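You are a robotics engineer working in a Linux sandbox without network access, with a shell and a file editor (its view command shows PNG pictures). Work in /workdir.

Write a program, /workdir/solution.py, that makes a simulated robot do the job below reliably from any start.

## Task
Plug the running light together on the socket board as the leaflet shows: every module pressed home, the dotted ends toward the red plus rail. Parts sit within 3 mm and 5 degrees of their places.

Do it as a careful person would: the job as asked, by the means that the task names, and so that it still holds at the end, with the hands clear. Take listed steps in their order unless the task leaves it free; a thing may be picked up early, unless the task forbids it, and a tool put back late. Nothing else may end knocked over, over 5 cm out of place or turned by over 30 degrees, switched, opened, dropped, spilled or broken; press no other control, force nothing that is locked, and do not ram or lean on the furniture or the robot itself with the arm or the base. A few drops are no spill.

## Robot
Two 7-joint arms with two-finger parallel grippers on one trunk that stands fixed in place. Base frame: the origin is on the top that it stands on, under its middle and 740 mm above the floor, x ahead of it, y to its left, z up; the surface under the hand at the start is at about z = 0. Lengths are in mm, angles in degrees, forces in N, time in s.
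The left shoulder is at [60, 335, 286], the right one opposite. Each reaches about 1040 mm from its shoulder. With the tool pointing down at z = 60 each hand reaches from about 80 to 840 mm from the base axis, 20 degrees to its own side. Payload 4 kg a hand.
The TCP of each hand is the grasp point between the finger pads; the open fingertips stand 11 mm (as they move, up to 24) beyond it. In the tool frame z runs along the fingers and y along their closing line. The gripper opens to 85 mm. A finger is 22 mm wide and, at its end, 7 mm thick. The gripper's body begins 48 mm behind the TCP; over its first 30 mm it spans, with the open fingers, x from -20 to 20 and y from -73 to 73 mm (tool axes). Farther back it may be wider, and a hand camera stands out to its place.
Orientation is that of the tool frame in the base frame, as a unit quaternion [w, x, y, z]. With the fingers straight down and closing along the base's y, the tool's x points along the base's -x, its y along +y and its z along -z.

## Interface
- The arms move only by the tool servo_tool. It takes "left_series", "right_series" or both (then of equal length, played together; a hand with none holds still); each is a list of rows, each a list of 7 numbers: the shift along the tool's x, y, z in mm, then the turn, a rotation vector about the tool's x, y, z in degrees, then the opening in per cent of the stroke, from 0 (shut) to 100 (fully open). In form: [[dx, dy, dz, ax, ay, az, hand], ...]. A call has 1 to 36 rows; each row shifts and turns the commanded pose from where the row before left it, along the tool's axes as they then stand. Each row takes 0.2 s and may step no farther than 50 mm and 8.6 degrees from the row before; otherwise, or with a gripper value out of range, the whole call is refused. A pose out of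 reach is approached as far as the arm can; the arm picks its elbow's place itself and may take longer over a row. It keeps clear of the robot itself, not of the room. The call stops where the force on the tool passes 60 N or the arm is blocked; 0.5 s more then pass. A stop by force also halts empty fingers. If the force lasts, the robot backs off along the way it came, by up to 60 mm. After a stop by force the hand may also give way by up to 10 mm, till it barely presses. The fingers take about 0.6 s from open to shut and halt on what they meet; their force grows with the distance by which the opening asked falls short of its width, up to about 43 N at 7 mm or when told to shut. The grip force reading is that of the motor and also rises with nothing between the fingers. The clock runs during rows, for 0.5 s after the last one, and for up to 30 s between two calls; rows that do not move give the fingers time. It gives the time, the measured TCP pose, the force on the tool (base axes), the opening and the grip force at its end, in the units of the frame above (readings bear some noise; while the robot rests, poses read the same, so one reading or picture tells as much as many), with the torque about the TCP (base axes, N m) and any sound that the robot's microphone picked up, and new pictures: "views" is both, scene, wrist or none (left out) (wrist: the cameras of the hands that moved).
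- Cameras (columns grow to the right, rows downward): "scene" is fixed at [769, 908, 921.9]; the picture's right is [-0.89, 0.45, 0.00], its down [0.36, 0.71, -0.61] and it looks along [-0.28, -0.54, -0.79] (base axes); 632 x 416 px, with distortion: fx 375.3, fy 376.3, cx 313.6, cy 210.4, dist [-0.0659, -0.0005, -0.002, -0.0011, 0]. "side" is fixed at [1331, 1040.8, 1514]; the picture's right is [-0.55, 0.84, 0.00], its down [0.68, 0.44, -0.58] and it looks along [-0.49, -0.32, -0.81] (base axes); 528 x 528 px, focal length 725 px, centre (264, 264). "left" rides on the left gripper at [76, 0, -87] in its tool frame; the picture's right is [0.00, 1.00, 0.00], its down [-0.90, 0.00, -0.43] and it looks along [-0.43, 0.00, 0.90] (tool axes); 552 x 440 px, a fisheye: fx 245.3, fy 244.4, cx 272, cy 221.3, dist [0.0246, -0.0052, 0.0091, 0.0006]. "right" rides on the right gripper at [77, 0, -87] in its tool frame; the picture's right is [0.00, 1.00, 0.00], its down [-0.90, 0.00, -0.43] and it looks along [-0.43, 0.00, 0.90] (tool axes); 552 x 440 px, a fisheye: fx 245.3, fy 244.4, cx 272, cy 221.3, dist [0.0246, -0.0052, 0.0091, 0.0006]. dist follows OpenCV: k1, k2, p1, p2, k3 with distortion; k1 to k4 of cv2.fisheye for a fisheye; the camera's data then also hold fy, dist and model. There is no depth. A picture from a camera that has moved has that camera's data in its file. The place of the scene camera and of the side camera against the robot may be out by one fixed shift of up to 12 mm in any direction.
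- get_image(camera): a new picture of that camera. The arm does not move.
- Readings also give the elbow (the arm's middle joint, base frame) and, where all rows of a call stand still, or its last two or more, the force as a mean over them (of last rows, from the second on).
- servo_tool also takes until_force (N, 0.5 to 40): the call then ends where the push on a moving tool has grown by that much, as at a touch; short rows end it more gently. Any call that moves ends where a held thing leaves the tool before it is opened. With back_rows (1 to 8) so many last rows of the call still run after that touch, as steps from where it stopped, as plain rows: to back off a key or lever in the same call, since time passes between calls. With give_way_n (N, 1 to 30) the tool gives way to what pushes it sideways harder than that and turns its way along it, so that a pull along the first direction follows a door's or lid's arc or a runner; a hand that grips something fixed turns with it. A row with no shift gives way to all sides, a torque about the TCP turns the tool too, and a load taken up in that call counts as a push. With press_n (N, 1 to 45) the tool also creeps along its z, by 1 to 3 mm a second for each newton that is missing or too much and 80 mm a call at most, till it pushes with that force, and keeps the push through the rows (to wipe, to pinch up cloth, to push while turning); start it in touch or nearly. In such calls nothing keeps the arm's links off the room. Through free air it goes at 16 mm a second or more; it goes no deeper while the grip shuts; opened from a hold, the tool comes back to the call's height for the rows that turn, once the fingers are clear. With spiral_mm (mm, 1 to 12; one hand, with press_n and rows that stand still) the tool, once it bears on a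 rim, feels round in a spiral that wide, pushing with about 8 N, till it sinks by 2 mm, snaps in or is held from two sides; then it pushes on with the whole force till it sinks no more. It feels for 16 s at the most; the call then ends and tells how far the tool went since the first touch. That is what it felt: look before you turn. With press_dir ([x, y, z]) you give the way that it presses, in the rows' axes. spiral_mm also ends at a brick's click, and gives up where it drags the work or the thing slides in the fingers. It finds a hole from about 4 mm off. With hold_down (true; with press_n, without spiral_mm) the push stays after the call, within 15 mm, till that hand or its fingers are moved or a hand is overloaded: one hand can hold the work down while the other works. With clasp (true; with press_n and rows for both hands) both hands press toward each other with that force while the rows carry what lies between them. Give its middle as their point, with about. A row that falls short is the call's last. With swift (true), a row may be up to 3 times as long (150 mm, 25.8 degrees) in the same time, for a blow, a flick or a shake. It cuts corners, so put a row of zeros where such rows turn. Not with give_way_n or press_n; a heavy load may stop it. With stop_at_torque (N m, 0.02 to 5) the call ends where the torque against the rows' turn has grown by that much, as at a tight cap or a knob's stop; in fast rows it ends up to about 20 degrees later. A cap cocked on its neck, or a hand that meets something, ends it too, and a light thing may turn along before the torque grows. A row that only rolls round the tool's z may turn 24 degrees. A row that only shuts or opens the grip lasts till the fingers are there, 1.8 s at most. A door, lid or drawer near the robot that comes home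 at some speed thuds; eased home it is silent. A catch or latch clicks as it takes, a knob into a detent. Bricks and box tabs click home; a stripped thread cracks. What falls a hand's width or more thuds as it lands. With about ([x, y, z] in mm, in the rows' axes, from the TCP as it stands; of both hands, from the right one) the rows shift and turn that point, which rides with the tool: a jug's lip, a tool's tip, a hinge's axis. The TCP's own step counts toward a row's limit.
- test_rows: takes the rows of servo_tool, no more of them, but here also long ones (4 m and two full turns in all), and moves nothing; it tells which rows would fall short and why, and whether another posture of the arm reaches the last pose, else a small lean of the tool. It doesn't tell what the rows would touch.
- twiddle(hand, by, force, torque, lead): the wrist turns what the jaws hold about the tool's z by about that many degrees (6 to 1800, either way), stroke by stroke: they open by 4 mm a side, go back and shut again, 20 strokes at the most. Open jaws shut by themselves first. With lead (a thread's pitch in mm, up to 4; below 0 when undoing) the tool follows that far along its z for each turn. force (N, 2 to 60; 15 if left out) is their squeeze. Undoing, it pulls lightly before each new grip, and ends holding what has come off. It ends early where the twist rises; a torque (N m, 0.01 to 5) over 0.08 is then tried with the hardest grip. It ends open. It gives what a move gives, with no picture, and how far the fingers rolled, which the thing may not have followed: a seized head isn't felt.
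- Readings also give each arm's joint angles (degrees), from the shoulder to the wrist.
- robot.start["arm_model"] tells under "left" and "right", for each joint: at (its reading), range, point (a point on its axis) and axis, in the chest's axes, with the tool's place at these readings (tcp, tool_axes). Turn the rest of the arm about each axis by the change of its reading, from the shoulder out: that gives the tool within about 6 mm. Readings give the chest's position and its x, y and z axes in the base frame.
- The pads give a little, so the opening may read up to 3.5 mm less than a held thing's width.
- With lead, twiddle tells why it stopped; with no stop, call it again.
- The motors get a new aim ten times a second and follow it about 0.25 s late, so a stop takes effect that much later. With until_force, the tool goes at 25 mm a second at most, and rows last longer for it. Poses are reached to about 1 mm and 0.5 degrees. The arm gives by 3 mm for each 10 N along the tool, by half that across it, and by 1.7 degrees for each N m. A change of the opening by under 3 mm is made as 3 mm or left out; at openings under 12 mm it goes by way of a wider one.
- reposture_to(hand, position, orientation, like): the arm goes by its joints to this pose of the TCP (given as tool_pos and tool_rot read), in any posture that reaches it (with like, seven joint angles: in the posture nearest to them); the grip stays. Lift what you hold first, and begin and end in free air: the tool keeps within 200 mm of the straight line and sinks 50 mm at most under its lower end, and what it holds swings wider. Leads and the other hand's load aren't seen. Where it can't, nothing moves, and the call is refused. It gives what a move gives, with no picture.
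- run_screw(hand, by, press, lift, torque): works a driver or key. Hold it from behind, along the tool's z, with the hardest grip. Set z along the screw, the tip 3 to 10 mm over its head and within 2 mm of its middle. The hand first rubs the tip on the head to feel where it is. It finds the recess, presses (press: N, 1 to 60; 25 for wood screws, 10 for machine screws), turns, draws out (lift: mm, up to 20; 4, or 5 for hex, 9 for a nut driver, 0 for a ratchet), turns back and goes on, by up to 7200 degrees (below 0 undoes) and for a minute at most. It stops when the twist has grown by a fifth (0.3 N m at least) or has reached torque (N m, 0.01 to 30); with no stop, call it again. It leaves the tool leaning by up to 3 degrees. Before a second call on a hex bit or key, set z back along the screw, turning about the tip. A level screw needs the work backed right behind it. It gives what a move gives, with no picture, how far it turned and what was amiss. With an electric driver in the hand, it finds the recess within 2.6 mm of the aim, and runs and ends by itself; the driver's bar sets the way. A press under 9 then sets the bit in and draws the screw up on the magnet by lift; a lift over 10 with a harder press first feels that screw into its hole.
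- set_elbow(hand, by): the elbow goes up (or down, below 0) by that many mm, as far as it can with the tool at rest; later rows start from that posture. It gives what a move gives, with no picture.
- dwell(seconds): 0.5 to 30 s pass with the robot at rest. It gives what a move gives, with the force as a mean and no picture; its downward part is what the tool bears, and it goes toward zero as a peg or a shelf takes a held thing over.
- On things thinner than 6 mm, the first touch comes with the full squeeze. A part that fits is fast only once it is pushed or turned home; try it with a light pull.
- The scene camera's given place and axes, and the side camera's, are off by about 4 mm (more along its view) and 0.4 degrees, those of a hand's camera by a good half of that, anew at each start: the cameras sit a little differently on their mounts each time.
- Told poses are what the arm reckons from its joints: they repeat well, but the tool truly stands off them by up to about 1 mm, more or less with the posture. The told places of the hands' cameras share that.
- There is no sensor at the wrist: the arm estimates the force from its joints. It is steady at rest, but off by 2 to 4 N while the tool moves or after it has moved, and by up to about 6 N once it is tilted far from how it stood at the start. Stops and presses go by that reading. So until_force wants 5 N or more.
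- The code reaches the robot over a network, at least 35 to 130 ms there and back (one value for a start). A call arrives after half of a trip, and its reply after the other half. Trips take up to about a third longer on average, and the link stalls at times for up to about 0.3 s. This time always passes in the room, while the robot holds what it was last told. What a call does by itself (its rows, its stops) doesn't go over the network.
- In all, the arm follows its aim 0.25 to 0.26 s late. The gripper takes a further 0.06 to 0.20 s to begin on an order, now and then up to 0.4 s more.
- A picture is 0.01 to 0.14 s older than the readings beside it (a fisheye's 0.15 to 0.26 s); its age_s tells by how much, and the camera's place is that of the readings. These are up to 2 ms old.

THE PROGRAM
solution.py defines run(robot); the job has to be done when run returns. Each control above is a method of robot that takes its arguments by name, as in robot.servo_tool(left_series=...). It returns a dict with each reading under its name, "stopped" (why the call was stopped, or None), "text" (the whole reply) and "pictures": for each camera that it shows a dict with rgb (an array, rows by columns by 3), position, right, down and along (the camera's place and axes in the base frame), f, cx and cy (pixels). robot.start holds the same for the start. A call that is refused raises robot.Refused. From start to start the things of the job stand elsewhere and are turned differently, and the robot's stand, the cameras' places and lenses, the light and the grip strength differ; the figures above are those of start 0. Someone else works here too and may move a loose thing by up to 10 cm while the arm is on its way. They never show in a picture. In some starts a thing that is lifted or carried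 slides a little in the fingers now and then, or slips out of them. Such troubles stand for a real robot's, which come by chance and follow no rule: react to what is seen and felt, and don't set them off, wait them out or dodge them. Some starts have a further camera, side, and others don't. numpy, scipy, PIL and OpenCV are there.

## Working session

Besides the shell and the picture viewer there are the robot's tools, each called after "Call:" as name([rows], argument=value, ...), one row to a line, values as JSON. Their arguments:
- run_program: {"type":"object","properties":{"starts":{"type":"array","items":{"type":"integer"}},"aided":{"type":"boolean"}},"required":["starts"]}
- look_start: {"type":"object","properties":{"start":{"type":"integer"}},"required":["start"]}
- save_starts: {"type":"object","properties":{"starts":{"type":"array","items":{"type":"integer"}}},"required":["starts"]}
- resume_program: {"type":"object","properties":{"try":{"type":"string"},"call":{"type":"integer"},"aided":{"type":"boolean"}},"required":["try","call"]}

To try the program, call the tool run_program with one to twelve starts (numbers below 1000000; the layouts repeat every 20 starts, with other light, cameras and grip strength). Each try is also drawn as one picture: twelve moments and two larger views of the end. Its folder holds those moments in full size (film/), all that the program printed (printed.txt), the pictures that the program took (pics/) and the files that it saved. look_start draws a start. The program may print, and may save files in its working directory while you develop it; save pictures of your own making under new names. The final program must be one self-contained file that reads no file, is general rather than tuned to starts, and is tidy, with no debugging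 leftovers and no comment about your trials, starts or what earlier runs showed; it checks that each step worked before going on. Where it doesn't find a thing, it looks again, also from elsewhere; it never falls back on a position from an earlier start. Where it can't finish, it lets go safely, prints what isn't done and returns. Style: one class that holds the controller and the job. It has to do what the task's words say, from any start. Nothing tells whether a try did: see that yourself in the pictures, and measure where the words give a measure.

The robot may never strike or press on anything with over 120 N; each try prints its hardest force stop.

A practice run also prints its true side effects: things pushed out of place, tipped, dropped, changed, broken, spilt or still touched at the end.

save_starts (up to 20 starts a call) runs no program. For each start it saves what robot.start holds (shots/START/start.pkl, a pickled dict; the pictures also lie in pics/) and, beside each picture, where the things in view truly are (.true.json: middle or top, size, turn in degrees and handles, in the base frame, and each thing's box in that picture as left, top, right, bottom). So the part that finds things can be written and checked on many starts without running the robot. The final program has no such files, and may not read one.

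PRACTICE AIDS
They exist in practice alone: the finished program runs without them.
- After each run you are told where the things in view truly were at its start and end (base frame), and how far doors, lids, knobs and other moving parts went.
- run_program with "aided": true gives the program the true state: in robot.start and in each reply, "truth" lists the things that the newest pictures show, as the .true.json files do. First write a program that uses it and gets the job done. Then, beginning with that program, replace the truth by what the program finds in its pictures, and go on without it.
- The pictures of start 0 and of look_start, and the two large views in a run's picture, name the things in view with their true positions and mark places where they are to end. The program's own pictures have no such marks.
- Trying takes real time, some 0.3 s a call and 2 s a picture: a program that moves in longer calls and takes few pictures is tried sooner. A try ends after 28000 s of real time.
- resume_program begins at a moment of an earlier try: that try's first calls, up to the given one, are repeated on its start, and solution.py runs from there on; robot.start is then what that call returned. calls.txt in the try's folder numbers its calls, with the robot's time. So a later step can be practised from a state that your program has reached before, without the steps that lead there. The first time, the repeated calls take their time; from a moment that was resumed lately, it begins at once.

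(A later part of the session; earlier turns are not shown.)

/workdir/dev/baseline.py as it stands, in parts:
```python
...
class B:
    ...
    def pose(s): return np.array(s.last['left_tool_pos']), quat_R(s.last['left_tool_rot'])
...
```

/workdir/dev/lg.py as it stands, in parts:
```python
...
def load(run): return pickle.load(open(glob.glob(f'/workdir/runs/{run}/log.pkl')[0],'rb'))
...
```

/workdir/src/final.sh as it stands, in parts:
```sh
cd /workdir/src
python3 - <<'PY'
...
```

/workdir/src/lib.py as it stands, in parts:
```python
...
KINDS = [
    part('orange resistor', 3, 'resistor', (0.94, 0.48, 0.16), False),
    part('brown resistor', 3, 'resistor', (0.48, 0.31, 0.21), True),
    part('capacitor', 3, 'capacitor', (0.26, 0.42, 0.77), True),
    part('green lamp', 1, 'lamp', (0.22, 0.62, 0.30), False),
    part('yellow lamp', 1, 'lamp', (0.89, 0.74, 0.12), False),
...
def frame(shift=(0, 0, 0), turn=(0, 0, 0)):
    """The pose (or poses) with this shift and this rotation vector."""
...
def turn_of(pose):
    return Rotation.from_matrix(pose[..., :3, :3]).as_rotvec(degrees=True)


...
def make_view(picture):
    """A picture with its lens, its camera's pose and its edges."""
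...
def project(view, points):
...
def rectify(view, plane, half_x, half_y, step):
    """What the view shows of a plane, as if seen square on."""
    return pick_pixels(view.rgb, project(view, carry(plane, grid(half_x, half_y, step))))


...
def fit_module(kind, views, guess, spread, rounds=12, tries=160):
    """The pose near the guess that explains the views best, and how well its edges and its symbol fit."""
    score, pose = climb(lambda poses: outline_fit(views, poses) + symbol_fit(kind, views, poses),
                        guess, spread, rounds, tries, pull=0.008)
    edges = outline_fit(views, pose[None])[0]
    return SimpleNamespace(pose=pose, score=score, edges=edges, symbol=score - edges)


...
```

Call:
run_program(starts=[40,41,42,43,44,45,46,47,48,49])

```text
start 40: the program ran to its end; ended at 774 s after 413 calls; force stops 0; side effects: none; picture: runs/016_start40/film.png
truly, at the start (base frame, mm): fuse module middle [759.0, 502.0, 28.0], turned -135.0 degrees; orange resistor module middle [406.0, 221.0, 28.0], turned -135.0 degrees; brown resistor module middle [687.0, 575.0, 28.0], turned -135.0 degrees; capacitor module middle [755.0, 570.0, 28.0], turned -135.0 degrees; red lamp module middle [683.0, 642.0, 33.0], turned 45.0 degrees; link module middle [338.0, 225.0, 28.0], turned -135.0 degrees; transistor module middle [374.0, 189.0, 28.0], turned -135.0 degrees; orange resistor module middle [401.0, 289.0, 28.0], turned -135.0 degrees; brown resistor module middle [333.0, 293.0, 28.0], turned -135.0 degrees; capacitor module middle [715.0, 674.0, 28.0], turned 45.0 degrees; yellow lamp module middle [719.0, 606.0, 33.0], turned -135.0 degrees; link module middle [437.0, 253.0, 28.0], turned -135.0 degrees;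 transistor module middle [365.0, 325.0, 28.0], turned -135.0 degrees; orange resistor module middle [302.0, 261.0, 28.0], turned -135.0 degrees; brown resistor module middle [723.0, 538.0, 28.0], turned -135.0 degrees; capacitor module middle [651.0, 611.0, 28.0], turned -135.0 degrees
truly, at the end (base frame, mm): fuse module middle [696.0, 471.0, 32.0], turned 45.0 degrees; orange resistor module middle [664.0, 439.0, 32.0], turned -135.0 degrees; brown resistor module middle [632.0, 407.0, 32.0], turned -135.0 degrees; capacitor module middle [562.0, 414.0, 32.0], turned -135.0 degrees; red lamp module middle [594.0, 445.0, 37.0], turned -135.0 degrees; link module middle [460.0, 388.0, 32.0], turned -135.0 degrees; transistor module middle [492.0, 420.0, 32.0], turned -135.0 degrees; orange resistor module middle [600.0, 375.0, 32.0], turned -135.0 degrees; brown resistor module middle [505.0, 280.0, 32.0], turned -135.0 degrees; capacitor module middle [498.0, 350.0, 32.0], turned -135.0 degrees; yellow lamp module middle [530.0, 382.0, 37.0], turned -135.0 degrees; link module middle [588.0, 516.0, 32.0], turned -135.0 degrees; transistor module middle [429.0, 356.0, 32.0], turned -135.0 degrees; orange resistor module middle [537.0, 312.0, 32.0], turned -135.0 degrees; brown resistor module middle [569.0, 344.0, 32.0], turned -135.0 degrees; capacitor module middle [626.0, 477.0, 32.0], turned -135.0 degrees
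The running light is plugged together.

start 41: the program ran to its end; ended at 796 s after 420 calls; force stops 0; side effects: none; picture: runs/016_start41/film.png
truly, at the start (base frame, mm): fuse module middle [759.0, 502.0, 28.0], turned -135.0 degrees; orange resistor module middle [406.0, 221.0, 28.0], turned -135.0 degrees; brown resistor module middle [687.0, 575.0, 28.0], turned -135.0 degrees; capacitor module middle [755.0, 570.0, 28.0], turned -135.0 degrees; red lamp module middle [683.0, 642.0, 33.0], turned 45.0 degrees; link module middle [338.0, 225.0, 28.0], turned -135.0 degrees; transistor module middle [374.0, 189.0, 28.0], turned -135.0 degrees; orange resistor module middle [401.0, 289.0, 28.0], turned -135.0 degrees; brown resistor module middle [333.0, 293.0, 28.0], turned -135.0 degrees; capacitor module middle [715.0, 674.0, 28.0], turned 45.0 degrees; yellow lamp module middle [719.0, 606.0, 33.0], turned -135.0 degrees; link module middle [437.0, 253.0, 28.0], turned -135.0 degrees; transistor module middle [365.0, 325.0, 28.0], turned -135.0 degrees; orange resistor module middle [302.0, 261.0, 28.0], turned -135.0 degrees; brown resistor module middle [723.0, 538.0, 28.0], turned -135.0 degrees; capacitor module middle [651.0, 611.0, 28.0], turned -135.0 degrees
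truly, at the end (base frame, mm): fuse module middle [696.0, 471.0, 32.0], turned 45.0 degrees; orange resistor module middle [664.0, 439.0, 32.0], turned -135.0 degrees; brown resistor module middle [632.0, 407.0, 32.0], turned -135.0 degrees; capacitor module middle [562.0, 414.0, 32.0], turned -135.0 degrees; red lamp module middle [594.0, 446.0, 37.0], turned -135.0 degrees; link module middle [460.0, 388.0, 32.0], turned -135.0 degrees; transistor module middle [492.0, 420.0, 32.0], turned -135.0 degrees; orange resistor module middle [600.0, 376.0, 32.0], turned -135.0 degrees; brown resistor module middle [505.0, 280.0, 32.0], turned -135.0 degrees; capacitor module middle [499.0, 350.0, 32.0], turned -135.0 degrees; yellow lamp module middle [530.0, 382.0, 37.0], turned -135.0 degrees; link module middle [588.0, 515.0, 32.0], turned -135.0 degrees; transistor module middle [429.0, 356.0, 32.0], turned -135.0 degrees; orange resistor module middle [537.0, 312.0, 32.0], turned -135.0 degrees; brown resistor module middle [569.0, 344.0, 32.0], turned -135.0 degrees; capacitor module middle [626.0, 477.0, 32.0], turned -135.0 degrees
The running light is plugged together.

start 42: the program ran to its end; ended at 757 s after 418 calls; force stops 0; side effects: none; picture: runs/016_start42/film.png
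truly, at the start (base frame, mm): fuse module middle [759.0, 502.0, 28.0], turned -135.0 degrees; orange resistor module middle [406.0, 221.0, 28.0], turned -135.0 degrees; brown resistor module middle [687.0, 575.0, 28.0], turned -135.0 degrees; capacitor module middle [755.0, 570.0, 28.0], turned -135.0 degrees; red lamp module middle [683.0, 642.0, 33.0], turned 45.0 degrees; link module middle [338.0, 225.0, 28.0], turned -135.0 degrees; transistor module middle [374.0, 189.0, 28.0], turned -135.0 degrees; orange resistor module middle [401.0, 289.0, 28.0], turned -135.0 degrees; brown resistor module middle [333.0, 293.0, 28.0], turned -135.0 degrees; capacitor module middle [715.0, 674.0, 28.0], turned 45.0 degrees; yellow lamp module middle [719.0, 606.0, 33.0], turned -135.0 degrees; link module middle [437.0, 253.0, 28.0], turned -135.0 degrees; transistor module middle [365.0, 325.0, 28.0], turned -135.0 degrees; orange resistor module middle [302.0, 261.0, 28.0], turned -135.0 degrees; brown resistor module middle [723.0, 538.0, 28.0], turned -135.0 degrees; capacitor module middle [651.0, 611.0, 28.0], turned -135.0 degrees
truly, at the end (base frame, mm): fuse module middle [696.0, 471.0, 32.0], turned 45.0 degrees; orange resistor module middle [664.0, 439.0, 32.0], turned -135.0 degrees; brown resistor module middle [632.0, 407.0, 32.0], turned -135.0 degrees; capacitor module middle [562.0, 414.0, 32.0], turned -135.0 degrees; red lamp module middle [594.0, 445.0, 37.0], turned -135.0 degrees; link module middle [460.0, 388.0, 32.0], turned -135.0 degrees; transistor module middle [492.0, 420.0, 32.0], turned -135.0 degrees; orange resistor module middle [600.0, 375.0, 32.0], turned -135.0 degrees; brown resistor module middle [505.0, 280.0, 32.0],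 turned -135.0 degrees; capacitor module middle [499.0, 350.0, 32.0], turned -135.0 degrees; yellow lamp module middle [530.0, 382.0, 37.0], turned -135.0 degrees; link module middle [588.0, 515.0, 32.0], turned -135.0 degrees; transistor module middle [429.0, 356.0, 32.0], turned -135.0 degrees; orange resistor module middle [537.0, 312.0, 32.0], turned -135.0 degrees; brown resistor module middle [569.0, 344.0, 32.0], turned -135.0 degrees; capacitor module middle [626.0, 477.0, 32.0], turned -135.0 degrees
The running light is plugged together.

start 43: the program ran to its end; ended at 846 s after 456 calls; force stops 0; side effects: none; picture: runs/016_start43/film.png
truly, at the start (base frame, mm): fuse module middle [759.0, 502.0, 28.0], turned -135.0 degrees; orange resistor module middle [406.0, 221.0, 28.0], turned -135.0 degrees; brown resistor module middle [687.0, 575.0, 28.0], turned -135.0 degrees; capacitor module middle [755.0, 570.0, 28.0], turned -135.0 degrees; red lamp module middle [683.0, 642.0, 33.0], turned 45.0 degrees; link module middle [338.0, 225.0, 28.0], turned -135.0 degrees; transistor module middle [374.0, 189.0, 28.0], turned -135.0 degrees; orange resistor module middle [401.0, 289.0, 28.0], turned -135.0 degrees; brown resistor module middle [333.0, 293.0, 28.0], turned -135.0 degrees; capacitor module middle [715.0, 674.0, 28.0], turned 45.0 degrees; yellow lamp module middle [719.0, 606.0, 33.0], turned -135.0 degrees; link module middle [437.0, 253.0, 28.0], turned -135.0 degrees; transistor module middle [365.0, 325.0, 28.0], turned -135.0 degrees; orange resistor module middle [302.0, 261.0, 28.0], turned -135.0 degrees; brown resistor module middle [723.0, 538.0, 28.0], turned -135.0 degrees; capacitor module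 middle [651.0, 611.0, 28.0], turned -135.0 degrees
truly, at the end (base frame, mm): fuse module middle [696.0, 471.0, 32.0], turned 45.0 degrees; orange resistor module middle [664.0, 439.0, 32.0], turned -135.0 degrees; brown resistor module middle [632.0, 407.0, 32.0], turned -135.0 degrees; capacitor module middle [626.0, 477.0, 32.0], turned -135.0 degrees; red lamp module middle [594.0, 445.0, 37.0], turned -135.0 degrees; link module middle [460.0, 388.0, 32.0], turned -135.0 degrees; transistor module middle [492.0, 420.0, 32.0], turned -135.0 degrees; orange resistor module middle [600.0, 375.0, 32.0], turned -135.0 degrees; brown resistor module middle [505.0, 280.0, 32.0], turned -135.0 degrees; capacitor module middle [499.0, 350.0, 32.0], turned -135.0 degrees; yellow lamp module middle [530.0, 382.0, 37.0], turned -135.0 degrees; link module middle [588.0, 515.0, 32.0], turned -135.0 degrees; transistor module middle [429.0, 356.0, 32.0], turned -135.0 degrees; orange resistor module middle [537.0, 312.0, 32.0], turned -135.0 degrees; brown resistor module middle [569.0, 344.0, 32.0], turned -135.0 degrees; capacitor module middle [562.0, 414.0, 32.0], turned -135.0 degrees
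Setback: stopped in row 15 (left hand): the held thing left the tool; the commanded pose is now the measured one.
The running light is plugged together.

start 44: the program ran to its end; ended at 800 s after 426 calls; force stops 0; side effects: none; picture: runs/016_start44/film.png
truly, at the start (base frame, mm): fuse module middle [759.0, 502.0, 28.0], turned -135.0 degrees; orange resistor module middle [406.0, 221.0, 28.0], turned -135.0 degrees; brown resistor module middle [687.0, 575.0, 28.0], turned -135.0 degrees; capacitor module middle [755.0, 570.0, 28.0], turned -135.0 degrees; red lamp module middle [683.0, 642.0, 33.0], turned 45.0 degrees; link module middle [338.0, 225.0, 28.0], turned -135.0 degrees; transistor module middle [374.0, 189.0, 28.0], turned -135.0 degrees; orange resistor module middle [401.0, 289.0, 28.0], turned -135.0 degrees; brown resistor module middle [333.0, 293.0, 28.0], turned -135.0 degrees; capacitor module middle [715.0, 674.0, 28.0], turned 45.0 degrees; yellow lamp module middle [719.0, 606.0, 33.0], turned -135.0 degrees; link module middle [437.0, 253.0, 28.0], turned -135.0 degrees; transistor module middle [365.0, 325.0, 28.0], turned -135.0 degrees; orange resistor module middle [302.0, 261.0, 28.0], turned -135.0 degrees; brown resistor module middle [723.0, 538.0, 28.0], turned -135.0 degrees; capacitor module middle [651.0, 611.0, 28.0], turned -135.0 degrees
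truly, at the end (base frame, mm): fuse module middle [696.0, 471.0, 32.0], turned 45.0 degrees; orange resistor module middle [664.0, 439.0, 32.0], turned -135.0 degrees; brown resistor module middle [632.0, 407.0, 32.0], turned -135.0 degrees; capacitor module middle [562.0, 414.0, 32.0], turned -135.0 degrees; red lamp module middle [594.0, 446.0, 37.0], turned -135.0 degrees; link module middle [460.0, 388.0, 32.0], turned -135.0 degrees; transistor module middle [492.0, 420.0, 32.0], turned -135.0 degrees; orange resistor module middle [600.0, 375.0, 32.0], turned -135.0 degrees; brown resistor module middle [505.0, 280.0, 32.0], turned -135.0 degrees; capacitor module middle [498.0, 350.0, 32.0], turned -135.0 degrees; yellow lamp module middle [530.0, 382.0, 37.0], turned -135.0 degrees; link module middle [588.0, 515.0, 32.0], turned -135.0 degrees; transistor module middle [429.0, 356.0, 32.0], turned -135.0 degrees; orange resistor module middle [537.0, 312.0, 32.0], turned -135.0 degrees; brown resistor module middle [569.0, 344.0, 32.0], turned -135.0 degrees; capacitor module middle [626.0, 477.0, 32.0], turned -135.0 degrees
The running light is plugged together.

start 45: the program ran to its end; ended at 917 s after 524 calls; force stops 0; side effects: none; picture: runs/016_start45/film.png
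truly, at the start (base frame, mm): fuse module middle [759.0, 502.0, 28.0], turned -135.0 degrees; orange resistor module middle [406.0, 221.0, 28.0], turned -135.0 degrees; brown resistor module middle [687.0, 575.0, 28.0], turned -135.0 degrees; capacitor module middle [755.0, 570.0, 28.0], turned -135.0 degrees; red lamp module middle [683.0, 642.0, 33.0], turned 45.0 degrees; link module middle [338.0, 225.0, 28.0], turned -135.0 degrees; transistor module middle [374.0, 189.0, 28.0], turned -135.0 degrees; orange resistor module middle [401.0, 289.0, 28.0], turned -135.0 degrees; brown resistor module middle [333.0, 293.0, 28.0], turned -135.0 degrees; capacitor module middle [715.0, 674.0, 28.0], turned 45.0 degrees; yellow lamp module middle [719.0, 606.0, 33.0], turned -135.0 degrees; link module middle [437.0, 253.0, 28.0], turned -135.0 degrees; transistor module middle [365.0, 325.0, 28.0], turned -135.0 degrees; orange resistor module middle [302.0, 261.0, 28.0], turned -135.0 degrees; brown resistor module middle [723.0, 538.0, 28.0], turned -135.0 degrees; capacitor module middle [651.0, 611.0, 28.0], turned -135.0 degrees
truly, at the end (base frame, mm): fuse module middle [696.0, 471.0, 32.0], turned 45.0 degrees; orange resistor module middle [664.0, 439.0, 32.0], turned -135.0 degrees; brown resistor module middle [632.0, 407.0, 32.0], turned -135.0 degrees; capacitor module middle [562.0, 414.0, 32.0], turned -135.0 degrees; red lamp module middle [594.0, 445.0, 37.0], turned -135.0 degrees; link module middle [460.0, 388.0, 32.0], turned -135.0 degrees; transistor module middle [492.0, 420.0, 32.0], turned -135.0 degrees; orange resistor module middle [600.0, 375.0, 32.0], turned -135.0 degrees; brown resistor module middle [505.0, 280.0, 32.0],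 turned -135.0 degrees; capacitor module middle [499.0, 350.0, 32.0], turned -135.0 degrees; yellow lamp module middle [530.0, 382.0, 37.0], turned -135.0 degrees; link module middle [588.0, 516.0, 32.0], turned -135.0 degrees; transistor module middle [428.0, 356.0, 32.0], turned -135.0 degrees; orange resistor module middle [537.0, 312.0, 32.0], turned -135.0 degrees; brown resistor module middle [569.0, 344.0, 32.0], turned -135.0 degrees; capacitor module middle [626.0, 477.0, 32.0], turned -135.0 degrees
Setback: the transistor stands beside its holes.
The running light is plugged together.

start 46: the program ran to its end; ended at 768 s after 429 calls; force stops 0; side effects: none; picture: runs/016_start46/film.png
truly, at the start (base frame, mm): fuse module middle [759.0, 502.0, 28.0], turned -135.0 degrees; orange resistor module middle [406.0, 221.0, 28.0], turned -135.0 degrees; brown resistor module middle [687.0, 575.0, 28.0], turned -135.0 degrees; capacitor module middle [755.0, 570.0, 28.0], turned -135.0 degrees; red lamp module middle [683.0, 642.0, 33.0], turned 45.0 degrees; link module middle [338.0, 225.0, 28.0], turned -135.0 degrees; transistor module middle [374.0, 189.0, 28.0], turned -135.0 degrees; orange resistor module middle [401.0, 289.0, 28.0], turned -135.0 degrees; brown resistor module middle [333.0, 293.0, 28.0], turned -135.0 degrees; capacitor module middle [715.0, 674.0, 28.0], turned 45.0 degrees; yellow lamp module middle [719.0, 606.0, 33.0], turned -135.0 degrees; link module middle [437.0, 253.0, 28.0], turned -135.0 degrees; transistor module middle [365.0, 325.0, 28.0], turned -135.0 degrees; orange resistor module middle [302.0, 261.0, 28.0], turned -135.0 degrees; brown resistor module middle [723.0, 538.0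, 28.0], turned -135.0 degrees; capacitor module middle [651.0, 611.0, 28.0], turned -135.0 degrees
truly, at the end (base frame, mm): fuse module middle [696.0, 471.0, 32.0], turned 45.0 degrees; orange resistor module middle [664.0, 439.0, 32.0], turned -135.0 degrees; brown resistor module middle [632.0, 407.0, 32.0], turned -135.0 degrees; capacitor module middle [562.0, 414.0, 32.0], turned -135.0 degrees; red lamp module middle [594.0, 445.0, 37.0], turned -135.0 degrees; link module middle [461.0, 388.0, 32.0], turned -135.0 degrees; transistor module middle [492.0, 420.0, 32.0], turned -135.0 degrees; orange resistor module middle [600.0, 376.0, 32.0], turned -135.0 degrees; brown resistor module middle [505.0, 280.0, 32.0], turned -135.0 degrees; capacitor module middle [499.0, 350.0, 32.0], turned -135.0 degrees; yellow lamp module middle [530.0, 382.0, 37.0], turned -135.0 degrees; link module middle [588.0, 515.0, 32.0], turned -135.0 degrees; transistor module middle [429.0, 356.0, 32.0], turned -135.0 degrees; orange resistor module middle [537.0, 312.0, 32.0], turned -135.0 degrees; brown resistor module middle [569.0, 344.0, 32.0], turned -135.0 degrees; capacitor module middle [626.0, 477.0, 32.0], turned -135.0 degrees
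The running light is plugged together.

start 47: the program ran to its end; ended at 782 s after 429 calls; force stops 0; side effects: none; picture: runs/016_start47/film.png
truly, at the start (base frame, mm): fuse module middle [759.0, 502.0, 28.0], turned -135.0 degrees; orange resistor module middle [406.0, 221.0, 28.0], turned -135.0 degrees; brown resistor module middle [687.0, 575.0, 28.0], turned -135.0 degrees; capacitor module middle [755.0, 570.0, 28.0], turned -135.0 degrees; red lamp module middle [683.0, 642.0, 33.0], turned 45.0 degrees; link module middle [338.0, 225.0, 28.0], turned -135.0 degrees; transistor module middle [374.0, 189.0, 28.0], turned -135.0 degrees; orange resistor module middle [401.0, 289.0, 28.0], turned -135.0 degrees; brown resistor module middle [333.0, 293.0, 28.0], turned -135.0 degrees; capacitor module middle [715.0, 674.0, 28.0], turned 45.0 degrees; yellow lamp module middle [719.0, 606.0, 33.0], turned -135.0 degrees; link module middle [437.0, 253.0, 28.0], turned -135.0 degrees; transistor module middle [365.0, 325.0, 28.0], turned -135.0 degrees; orange resistor module middle [302.0, 261.0, 28.0], turned -135.0 degrees; brown resistor module middle [723.0, 538.0, 28.0], turned -135.0 degrees; capacitor module middle [651.0, 611.0, 28.0], turned -135.0 degrees
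truly, at the end (base frame, mm): fuse module middle [696.0, 471.0, 32.0], turned 45.0 degrees; orange resistor module middle [664.0, 439.0, 32.0], turned -135.0 degrees; brown resistor module middle [632.0, 407.0, 32.0], turned -135.0 degrees; capacitor module middle [562.0, 414.0, 32.0], turned -135.0 degrees; red lamp module middle [594.0, 445.0, 37.0], turned -135.0 degrees; link module middle [460.0, 388.0, 32.0], turned -135.0 degrees; transistor module middle [492.0, 420.0, 32.0], turned -135.0 degrees; orange resistor module middle [600.0, 375.0, 32.0], turned -135.0 degrees; brown resistor module middle [505.0, 280.0, 32.0], turned -135.0 degrees; capacitor module middle [499.0, 350.0, 32.0], turned -135.0 degrees; yellow lamp module middle [530.0, 382.0, 37.0], turned -135.0 degrees; link module middle [588.0, 515.0, 32.0], turned -135.0 degrees; transistor module middle [428.0, 356.0, 32.0], turned -135.0 degrees; orange resistor module middle [537.0, 312.0, 32.0], turned -135.0 degrees; brown resistor module middle [569.0, 344.0, 32.0], turned -135.0 degrees; capacitor module middle [626.0, 477.0, 32.0], turned -135.0 degrees
The running light is plugged together.

start 48: the program ran to its end; ended at 783 s after 419 calls; force stops 0; side effects: none; picture: runs/016_start48/film.png
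truly, at the start (base frame, mm): fuse module middle [759.0, 502.0, 28.0], turned -135.0 degrees; orange resistor module middle [406.0, 221.0, 28.0], turned -135.0 degrees; brown resistor module middle [687.0, 575.0, 28.0], turned -135.0 degrees; capacitor module middle [755.0, 570.0, 28.0], turned -135.0 degrees; red lamp module middle [683.0, 642.0, 33.0], turned 45.0 degrees; link module middle [338.0, 225.0, 28.0], turned -135.0 degrees; transistor module middle [374.0, 189.0, 28.0], turned -135.0 degrees; orange resistor module middle [401.0, 289.0, 28.0], turned -135.0 degrees; brown resistor module middle [333.0, 293.0, 28.0], turned -135.0 degrees; capacitor module middle [715.0, 674.0, 28.0], turned 45.0 degrees; yellow lamp module middle [719.0, 606.0, 33.0], turned -135.0 degrees; link module middle [437.0, 253.0, 28.0], turned -135.0 degrees; transistor module middle [365.0, 325.0, 28.0], turned -135.0 degrees; orange resistor module middle [302.0, 261.0, 28.0], turned -135.0 degrees; brown resistor module middle [723.0, 538.0, 28.0], turned -135.0 degrees; capacitor module middle [651.0, 611.0, 28.0], turned -135.0 degrees
truly, at the end (base frame, mm): fuse module middle [696.0, 471.0, 32.0], turned 45.0 degrees; orange resistor module middle [664.0, 439.0, 32.0], turned -135.0 degrees; brown resistor module middle [632.0, 407.0, 32.0], turned -135.0 degrees; capacitor module middle [562.0, 414.0, 32.0], turned -135.0 degrees; red lamp module middle [594.0, 445.0, 37.0], turned -135.0 degrees; link module middle [461.0, 388.0, 32.0], turned -135.0 degrees; transistor module middle [492.0, 420.0, 32.0], turned -135.0 degrees; orange resistor module middle [600.0, 375.0, 32.0], turned -135.0 degrees; brown resistor module middle [505.0, 280.0, 32.0],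 turned -135.0 degrees; capacitor module middle [499.0, 350.0, 32.0], turned -135.0 degrees; yellow lamp module middle [530.0, 382.0, 37.0], turned -135.0 degrees; link module middle [588.0, 515.0, 32.0], turned -135.0 degrees; transistor module middle [428.0, 356.0, 32.0], turned -135.0 degrees; orange resistor module middle [537.0, 312.0, 32.0], turned -135.0 degrees; brown resistor module middle [569.0, 344.0, 32.0], turned -135.0 degrees; capacitor module middle [626.0, 477.0, 32.0], turned -135.0 degrees
The running light is plugged together.

start 49: the program ran to its end; ended at 907 s after 490 calls; force stops 0; side effects: none; picture: runs/016_start49/film.png
truly, at the start (base frame, mm): fuse module middle [759.0, 502.0, 28.0], turned -135.0 degrees; orange resistor module middle [406.0, 221.0, 28.0], turned -135.0 degrees; brown resistor module middle [687.0, 575.0, 28.0], turned -135.0 degrees; capacitor module middle [755.0, 570.0, 28.0], turned -135.0 degrees; red lamp module middle [683.0, 642.0, 33.0], turned 45.0 degrees; link module middle [338.0, 225.0, 28.0], turned -135.0 degrees; transistor module middle [374.0, 189.0, 28.0], turned -135.0 degrees; orange resistor module middle [401.0, 289.0, 28.0], turned -135.0 degrees; brown resistor module middle [333.0, 293.0, 28.0], turned -135.0 degrees; capacitor module middle [715.0, 674.0, 28.0], turned 45.0 degrees; yellow lamp module middle [719.0, 606.0, 33.0], turned -135.0 degrees; link module middle [437.0, 253.0, 28.0], turned -135.0 degrees; transistor module middle [365.0, 325.0, 28.0], turned -135.0 degrees; orange resistor module middle [302.0, 261.0, 28.0], turned -135.0 degrees; brown resistor module middle [723.0, 538.0, 28.0], turned -135.0 degrees; capacitor module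 middle [651.0, 611.0, 28.0], turned -135.0 degrees
truly, at the end (base frame, mm): fuse module middle [696.0, 471.0, 32.0], turned -135.0 degrees; orange resistor module middle [664.0, 439.0, 32.0], turned -135.0 degrees; brown resistor module middle [632.0, 407.0, 32.0], turned -135.0 degrees; capacitor module middle [562.0, 414.0, 32.0], turned -135.0 degrees; red lamp module middle [594.0, 446.0, 37.0], turned -135.0 degrees; link module middle [460.0, 388.0, 32.0], turned -135.0 degrees; transistor module middle [492.0, 420.0, 32.0], turned -135.0 degrees; orange resistor module middle [600.0, 375.0, 32.0], turned -135.0 degrees; brown resistor module middle [505.0, 280.0, 32.0], turned -135.0 degrees; capacitor module middle [499.0, 350.0, 32.0], turned -135.0 degrees; yellow lamp module middle [531.0, 382.0, 37.0], turned -135.0 degrees; link module middle [588.0, 515.0, 32.0], turned -135.0 degrees; transistor module middle [428.0, 356.0, 32.0], turned -135.0 degrees; orange resistor module middle [537.0, 312.0, 32.0], turned -135.0 degrees; brown resistor module middle [569.0, 344.0, 32.0], turned -135.0 degrees; capacitor module middle [626.0, 477.0, 32.0], turned -135.0 degrees
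Setback: stopped in row 23 (left hand): the held thing left the tool; the commanded pose is now the measured one.
The running light is plugged together.
```

```bash
cd /workdir; ls runs/016_start45 runs/016_start45/film; ls runs/016_start45/pics | tail -6; cat runs/016_start45/pics/$(ls runs/016_start45/pics | grep json | tail -1) | head -c 600
```

```text
runs/016_start45:
calls.txt
film
film.png
pics
printed.txt
solution.py

runs/016_start45/film:
00_0s.png
01_31s.png
02_88s.png
03_112s.png
04_163s.png
05_206s.png
06_291s.png
07_369s.png
08_513s.png
09_636s.png
10_830s.png
11_917s.png
569_left.json
569_left.png
571_left.json
571_left.png
573_left.json
573_left.png
{"position": [597.5, 503.9, 244.3], "right": [0.7072, 0.707, -0.0009], "down": [0.6373, -0.637, 0.4337], "along": [0.3061, -0.3073, -0.9011], "f": 245.3, "cx": 272.0, "cy": 221.3, "fy": 244.4, "dist": [0.0246, -0.0052, 0.0091, 0.0006], "model": "fisheye", "age_s": 0.163}
```

View /workdir/runs/016_start45/film.png

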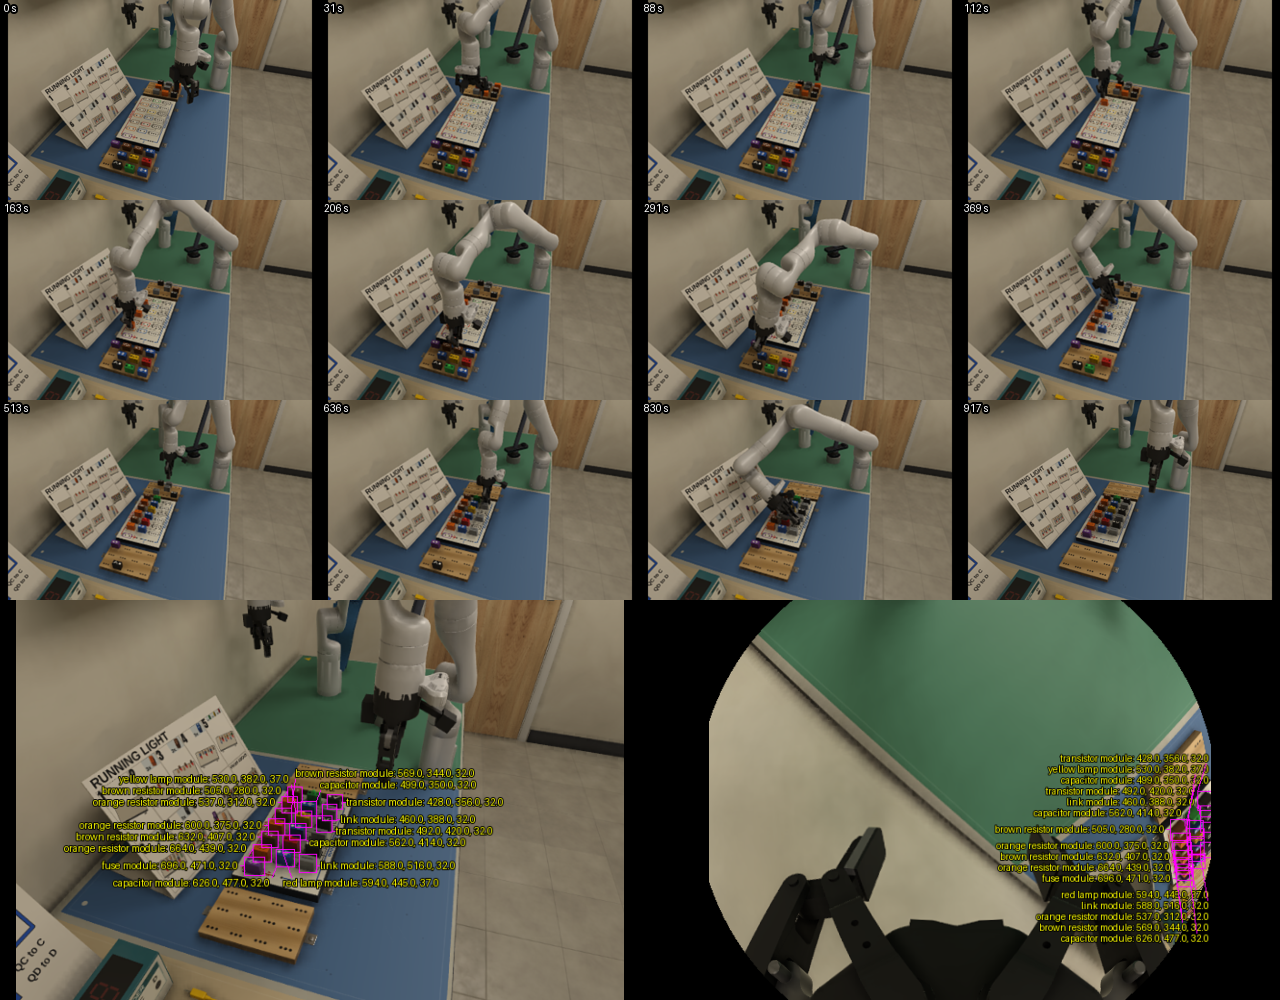

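```bash
cd /workdir; cat > dev/ends.py <<'EOF'
import sys, glob, json, cv2, numpy as np
sys.path.insert(0,'/workdir/src')
from lib import *
tiles=[]
board=frame((546.5,397.5,17),(0,0,0))
for run in sorted(glob.glob(f'/workdir/runs/{sys.argv[1]}')):
    js=sorted(glob.glob(run+'/pics/*_left.json'), key=lambda p:int(p.split('/')[-1].split('_')[0]))[-2:]
    row=[]
    for j in js:
        d=json.load(open(j)); d['rgb']=cv2.imread(j[:-4]+'png')[...,::-1]
        v=make_view(d)
        plane=frame((562,414,47),(0,0,45))
        row.append((np.array(d['position'])@[1,1,0],rectify(v,plane,175,95,0.5)))
    row.sort(key=lambda r:r[0])
    im=row[0][1].copy(); im[:,305:]=row[1][1][:,305:]
    im=np.ascontiguousarray(np.clip(im[::-1]*190/np.percentile(im,85),0,255).astype(np.uint8))
    cv2.putText(im,run.split('_')[-1],(4,16),0,0.55,(255,0,255),2)
    tiles.append(im)
for n in range(0,len(tiles),6):
    t=tiles[n:n+6]; t+= [t[0]*0]*(len(t)%2)
    cv2.imwrite(f'/workdir/v/e{n//6}.png',np.vstack([np.hstack(t[i:i+2]) for i in range(0,len(t),2)])[...,::-1])
EOF
python3 dev/ends.py '016_*'
```

```text
(no output)
```

View /workdir/v/e0.png

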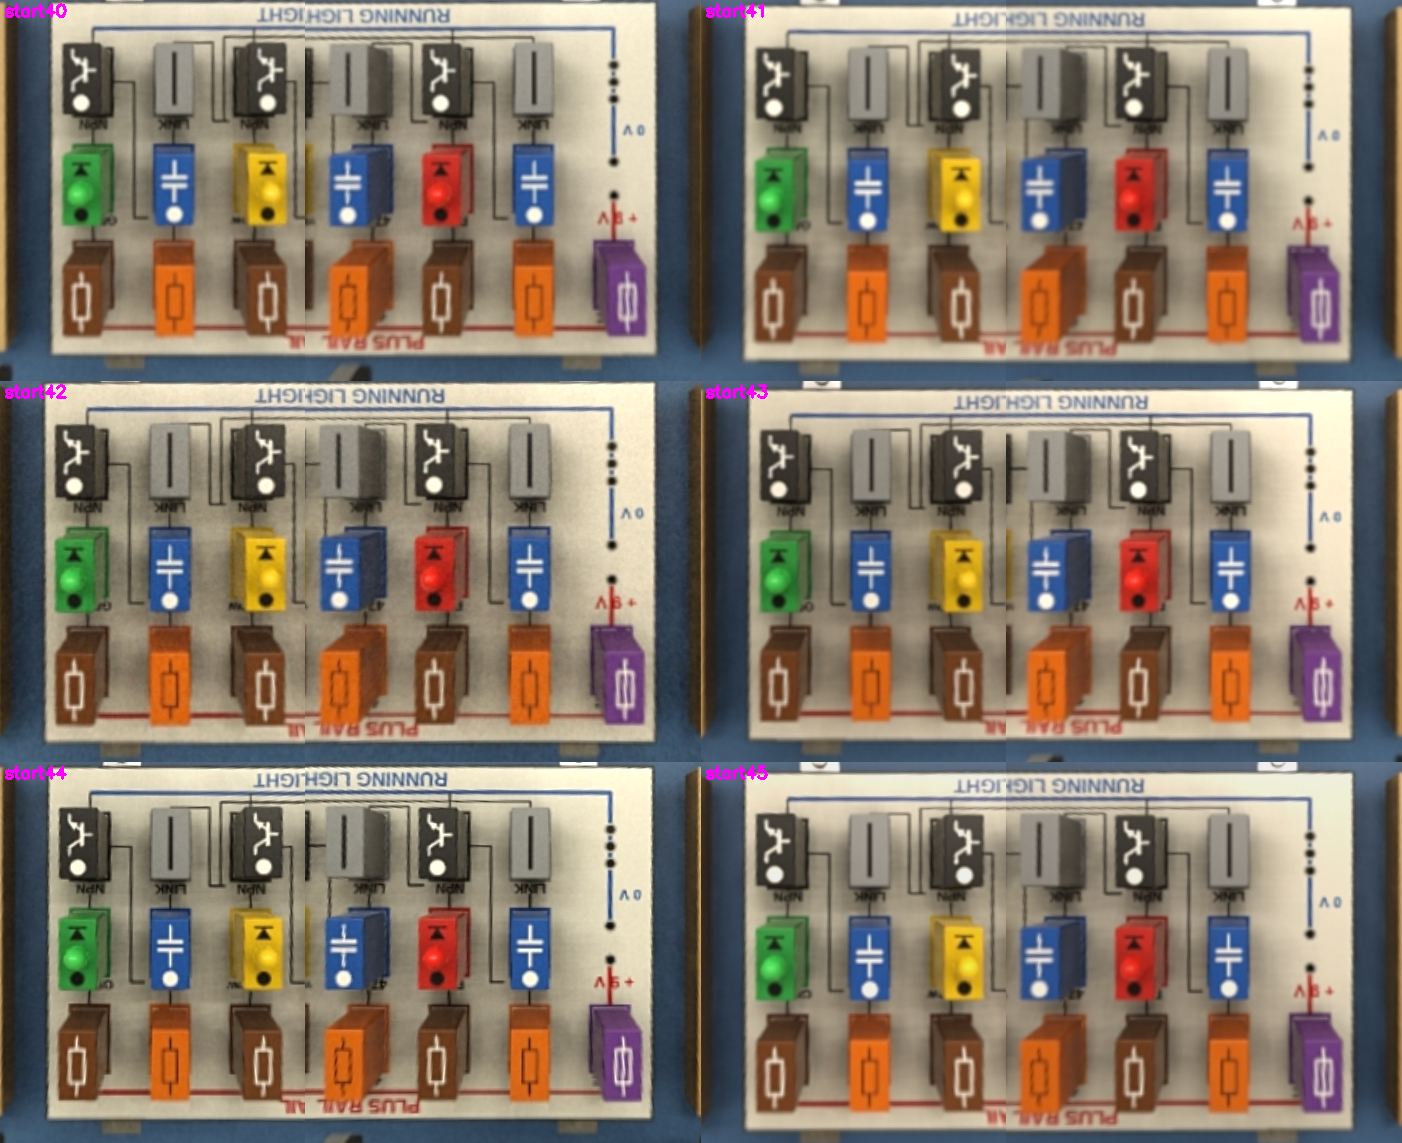

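View /workdir/v/e1.png

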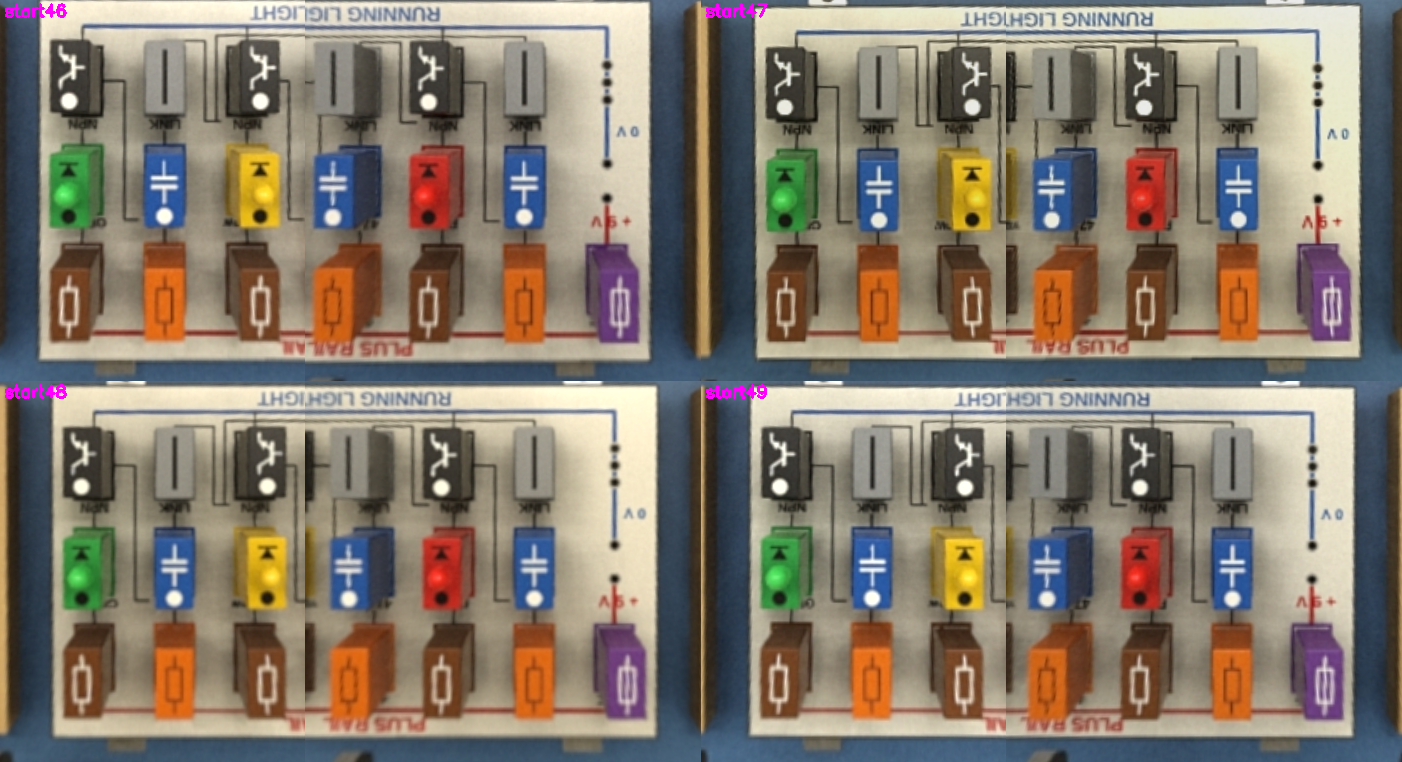

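```bash
cd /workdir; head -5 runs/016_start45/calls.txt | cut -c1-250; grep -c snap runs/016_start4*/calls.txt; awk 'NR>400' runs/016_start45/calls.txt | cut -c1-110 | sed -n 1,130p
```

```text
1 2.2 s servo_tool
2 10.2 s servo_tool
3 10.3 s get_image
4 13.2 s servo_tool
5 13.3 s get_image
runs/016_start40/calls.txt:0
runs/016_start41/calls.txt:0
runs/016_start42/calls.txt:0
runs/016_start43/calls.txt:0
runs/016_start44/calls.txt:0
runs/016_start45/calls.txt:0
runs/016_start46/calls.txt:0
runs/016_start47/calls.txt:0
runs/016_start48/calls.txt:0
runs/016_start49/calls.txt:0
401 706.2 s servo_tool
402 707.5 s servo_tool
403 707.6 s get_image
404 709.6 s servo_tool
405 710.9 s servo_tool
406 712.3 s servo_tool
407 713.6 s servo_tool
408 713.6 s get_image
409 715.5 s servo_tool
410 716.5 s servo_tool
411 717.6 s servo_tool
412 719.0 s servo_tool
413 719.0 s get_image
414 720.4 s servo_tool
415 721.8 s servo_tool
416 721.8 s get_image
417 724.0 s servo_tool
418 725.6 s servo_tool
419 725.7 s get_image
420 728.8 s servo_tool
421 728.8 s get_image
422 731.8 s servo_tool
423 733.1 s servo_tool
424 733.2 s get_image
425 735.6 s servo_tool
426 737.3 s servo_tool
427 737.3 s get_image
428 740.4 s servo_tool
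429 740.4 s get_image
430 743.5 s servo_tool
431 744.9 s servo_tool
432 744.9 s get_image
433 746.4 s servo_tool
434 747.7 s servo_tool
435 747.8 s get_image
436 750.2 s servo_tool
437 751.7 s servo_tool
438 751.7 s get_image
439 753.1 s servo_tool
440 756.8 s servo_tool
441 761.4 s servo_tool
442 762.5 s servo_tool
443 765.1 s servo_tool
444 767.2 s servo_tool
445 767.3 s get_image
446 770.0 s servo_tool
447 770.1 s get_image
448 773.4 s servo_tool
449 773.5 s get_image
450 776.2 s servo_tool
451 776.3 s get_image
452 784.1 s servo_tool
453 786.4 s servo_tool
454 787.7 s set_elbow
455 789.0 s servo_tool
456 789.1 s get_image
457 794.9 s test_rows
458 802.7 s servo_tool
459 805.2 s servo_tool
460 806.6 s servo_tool
461 808.9 s servo_tool
462 811.1 s servo_tool
463 812.2 s servo_tool
464 818.8 s servo_tool
465 820.1 s set_elbow
466 821.4 s servo_tool
467 821.5 s get_image
468 824.8 s servo_tool
469 826.2 s servo_tool
470 827.5 s servo_tool
471 827.6 s get_image
472 828.9 s servo_tool
473 830.3 s servo_tool
474 830.3 s get_image
475 831.7 s servo_tool
476 833.0 s servo_tool
477 833.1 s get_image
478 835.2 s servo_tool
479 836.6 s servo_tool
480 837.8 s servo_tool
481 840.3 s servo_tool
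482 840.4 s test_rows
483 843.8 s servo_tool
484 843.8 s get_image
485 845.5 s servo_tool
486 846.8 s servo_tool
487 848.1 s servo_tool
488 849.1 s servo_tool
489 851.0 s servo_tool
490 852.4 s servo_tool
491 854.6 s servo_tool
492 855.8 s servo_tool
493 858.3 s servo_tool
494 858.4 s get_image
495 858.5 s test_rows
496 866.3 s servo_tool
497 868.5 s servo_tool
498 870.0 s set_elbow
499 871.4 s servo_tool
500 871.4 s get_image
501 873.0 s servo_tool
502 874.5 s servo_tool
503 876.4 s servo_tool
504 877.6 s servo_tool
505 885.3 s servo_tool
506 888.7 s servo_tool
507 888.7 s get_image
508 891.9 s servo_tool
509 893.2 s servo_tool
510 893.3 s get_image
511 894.7 s servo_tool
512 896.0 s servo_tool
513 897.4 s servo_tool
514 897.4 s get_image
515 899.5 s servo_tool
516 901.9 s servo_tool
517 903.0 s servo_tool
518 905.6 s servo_tool
519 905.6 s get_image
520 909.0 s servo_tool
521 909.1 s get_image
522 912.7 s servo_tool
523 912.7 s get_image
524 917.2 s servo_tool
```

```bash
cd /workdir; cat > dev/measure.py <<'EOF'
import sys, glob, json, cv2, numpy as np
sys.path.insert(0,'/workdir/src')
from lib import *
np.set_printoptions(suppress=True,precision=1,linewidth=200)
KN={k.name:k for k in KINDS}
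rows=[['brown resistor','orange resistor']*3+['fuse'],['green lamp','capacitor','yellow lamp','capacitor','red lamp','capacitor'],['transistor','link']*3]
board=frame((562.2,413.8,17),(0,0,-135))
for run in sorted(glob.glob(f'/workdir/runs/{sys.argv[1]}')):
    js=sorted(glob.glob(run+'/pics/*_left.json'), key=lambda p:int(p.split('/')[-1].split('_')[0]))[-2:]
    vs=[]
    for j in js:
        d=json.load(open(j)); d['rgb']=cv2.imread(j[:-4]+'png')[...,::-1]
        v=make_view(d); v.pose=inv(board)@v.told; vs.append(v)
    res=[];names=[];P=[]
    for r,row in enumerate(rows):
        for c,n in enumerate(row):
            p=frame((135-45*c,54-54*r,30))
            names.append((n,r,c));P.append(p)
    # one correction a view, from the modules whose true places are known
    unl=[i for i,(n,r,c) in enumerate(names) if (r,c) in ((1,0),(2,3),(2,4))]
    for v in vs:
        base=v.pose
        for it,sp in enumerate((3,1.5)):
            idx=[i for i in range(19) if i not in unl]
            f=[fit_module(KN[names[i][0]],[v],P[i],(sp,sp,0.01,0,0,2),rounds=6,tries=80) for i in idx]
            ok=[k for k in range(len(f)) if f[k].symbol>0.7]
            pts=np.array([P[idx[k]][:3,3] for k in ok]); px=project(v,np.array([f[k].pose[:3,3] for k in ok]))
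            b=v.pose
            def mis(x):
                v.pose=b@frame(x[:3],x[3:]); return np.r_[(project(v,pts)-px).ravel(),x*0.05]
            mis(least_squares(mis,np.zeros(6),loss='soft_l1',f_scale=.4).x)
    out=[]
    for i in unl:
        f=fit_module(KN[names[i][0]],vs,P[i],(1.5,1.5,3,0,0,3))
        d=inv(P[i])@f.pose
        out.append(f"{names[i][0][:5]} {d[:3,3]} {turn_of(d)[2]:.1f}")
    print(run[-2:],' | '.join(out),flush=True)
EOF
OMP_NUM_THREADS=1 python3 dev/measure.py '016_*'
python3 - <<'EOF'
import glob,cv2,numpy as np
ps=sorted(glob.glob('/workdir/runs/016_start45/pics/*_left.png'), key=lambda p:int(p.split('/')[-1].split('_')[0]))
print([p.split('/')[-1][:3] for p in ps[-34:]])
EOF
```

```text
40 green [ 0.1 -0.1 -0. ] 0.1 | link [-0.2 -0.   0.1] -0.1 | trans [-0.1  0.2 -0.2] -0.2
41 green [0.  0.2 0.3] 0.3 | link [-0.  -0.4  0.1] -0.1 | trans [-0.  -0.1 -0.2] 0.2
42 green [-0.   0.3 -0. ] 0.4 | link [ 0.2 -0.1  0.2] -0.1 | trans [-0.  -0.2 -0.1] -0.1
43 green [0.  0.3 0.2] 0.4 | link [ 0.1 -0.2  0.1] -0.2 | trans [ 0.1  0.1 -0.2] 0.4
44 green [ 0.2  0.2 -0.2] 0.3 | link [ 0.  -0.3  0.1] -0.2 | trans [-0.2  0.4  0.1] -0.3
45 green [-0.   0.2  0.1] 0.1 | link [ 0.  -0.3  0.1] -0.1 | trans [-0.1  0.5  0. ] 0.0
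46 green [0.3 0.2 0. ] 0.2 | link [-0.3  0.3  0.3] -0.1 | trans [-0.2  0.  -0. ] 0.2
47 green [ 0.1  0.3 -0. ] 0.2 | link [-0.  -0.1  0.1] 0.0 | trans [ 0.1  0.2 -0.1] 0.1
48 green [0.  0.2 0.1] 0.3 | link [-0.1 -0.2  0. ] -0.1 | trans [-0.1  0.5 -0.1] -0.2
49 green [ 0.2  0.1 -0.1] 0.2 | link [ 0.  -0.5  0.1] -0.2 | trans [-0.   0.1 -0.1] 0.1
['422', '427', '434', '443', '448', '454', '459', '462', '465', '467', '470', '473', '475', '478', '482', '485', '492', '494', '496', '498', '504', '515', '519', '523', '526', '533', '543', '549', '557', '560', '564', '569', '571', '573']
```

```bash
cd /workdir; python3 - <<'EOF'
import glob,cv2,numpy as np
ps=sorted(glob.glob('/workdir/runs/016_start45/pics/*_left.png'), key=lambda p:int(p.split('/')[-1].split('_')[0]))
t=[]
for p in ps[-33:-13]:
    im=cv2.imread(p)[120:330,150:400]; im=cv2.resize(im,None,fx=1.3,fy=1.3,interpolation=cv2.INTER_CUBIC)
    cv2.putText(im,p.split('/')[-1][:3],(4,16),0,0.55,(255,0,255),2); t.append(im)
cv2.imwrite('v/a.png',np.vstack([np.hstack(t[i:i+5]) for i in range(0,20,5)]))
EOF
```

```text
(no output)
```

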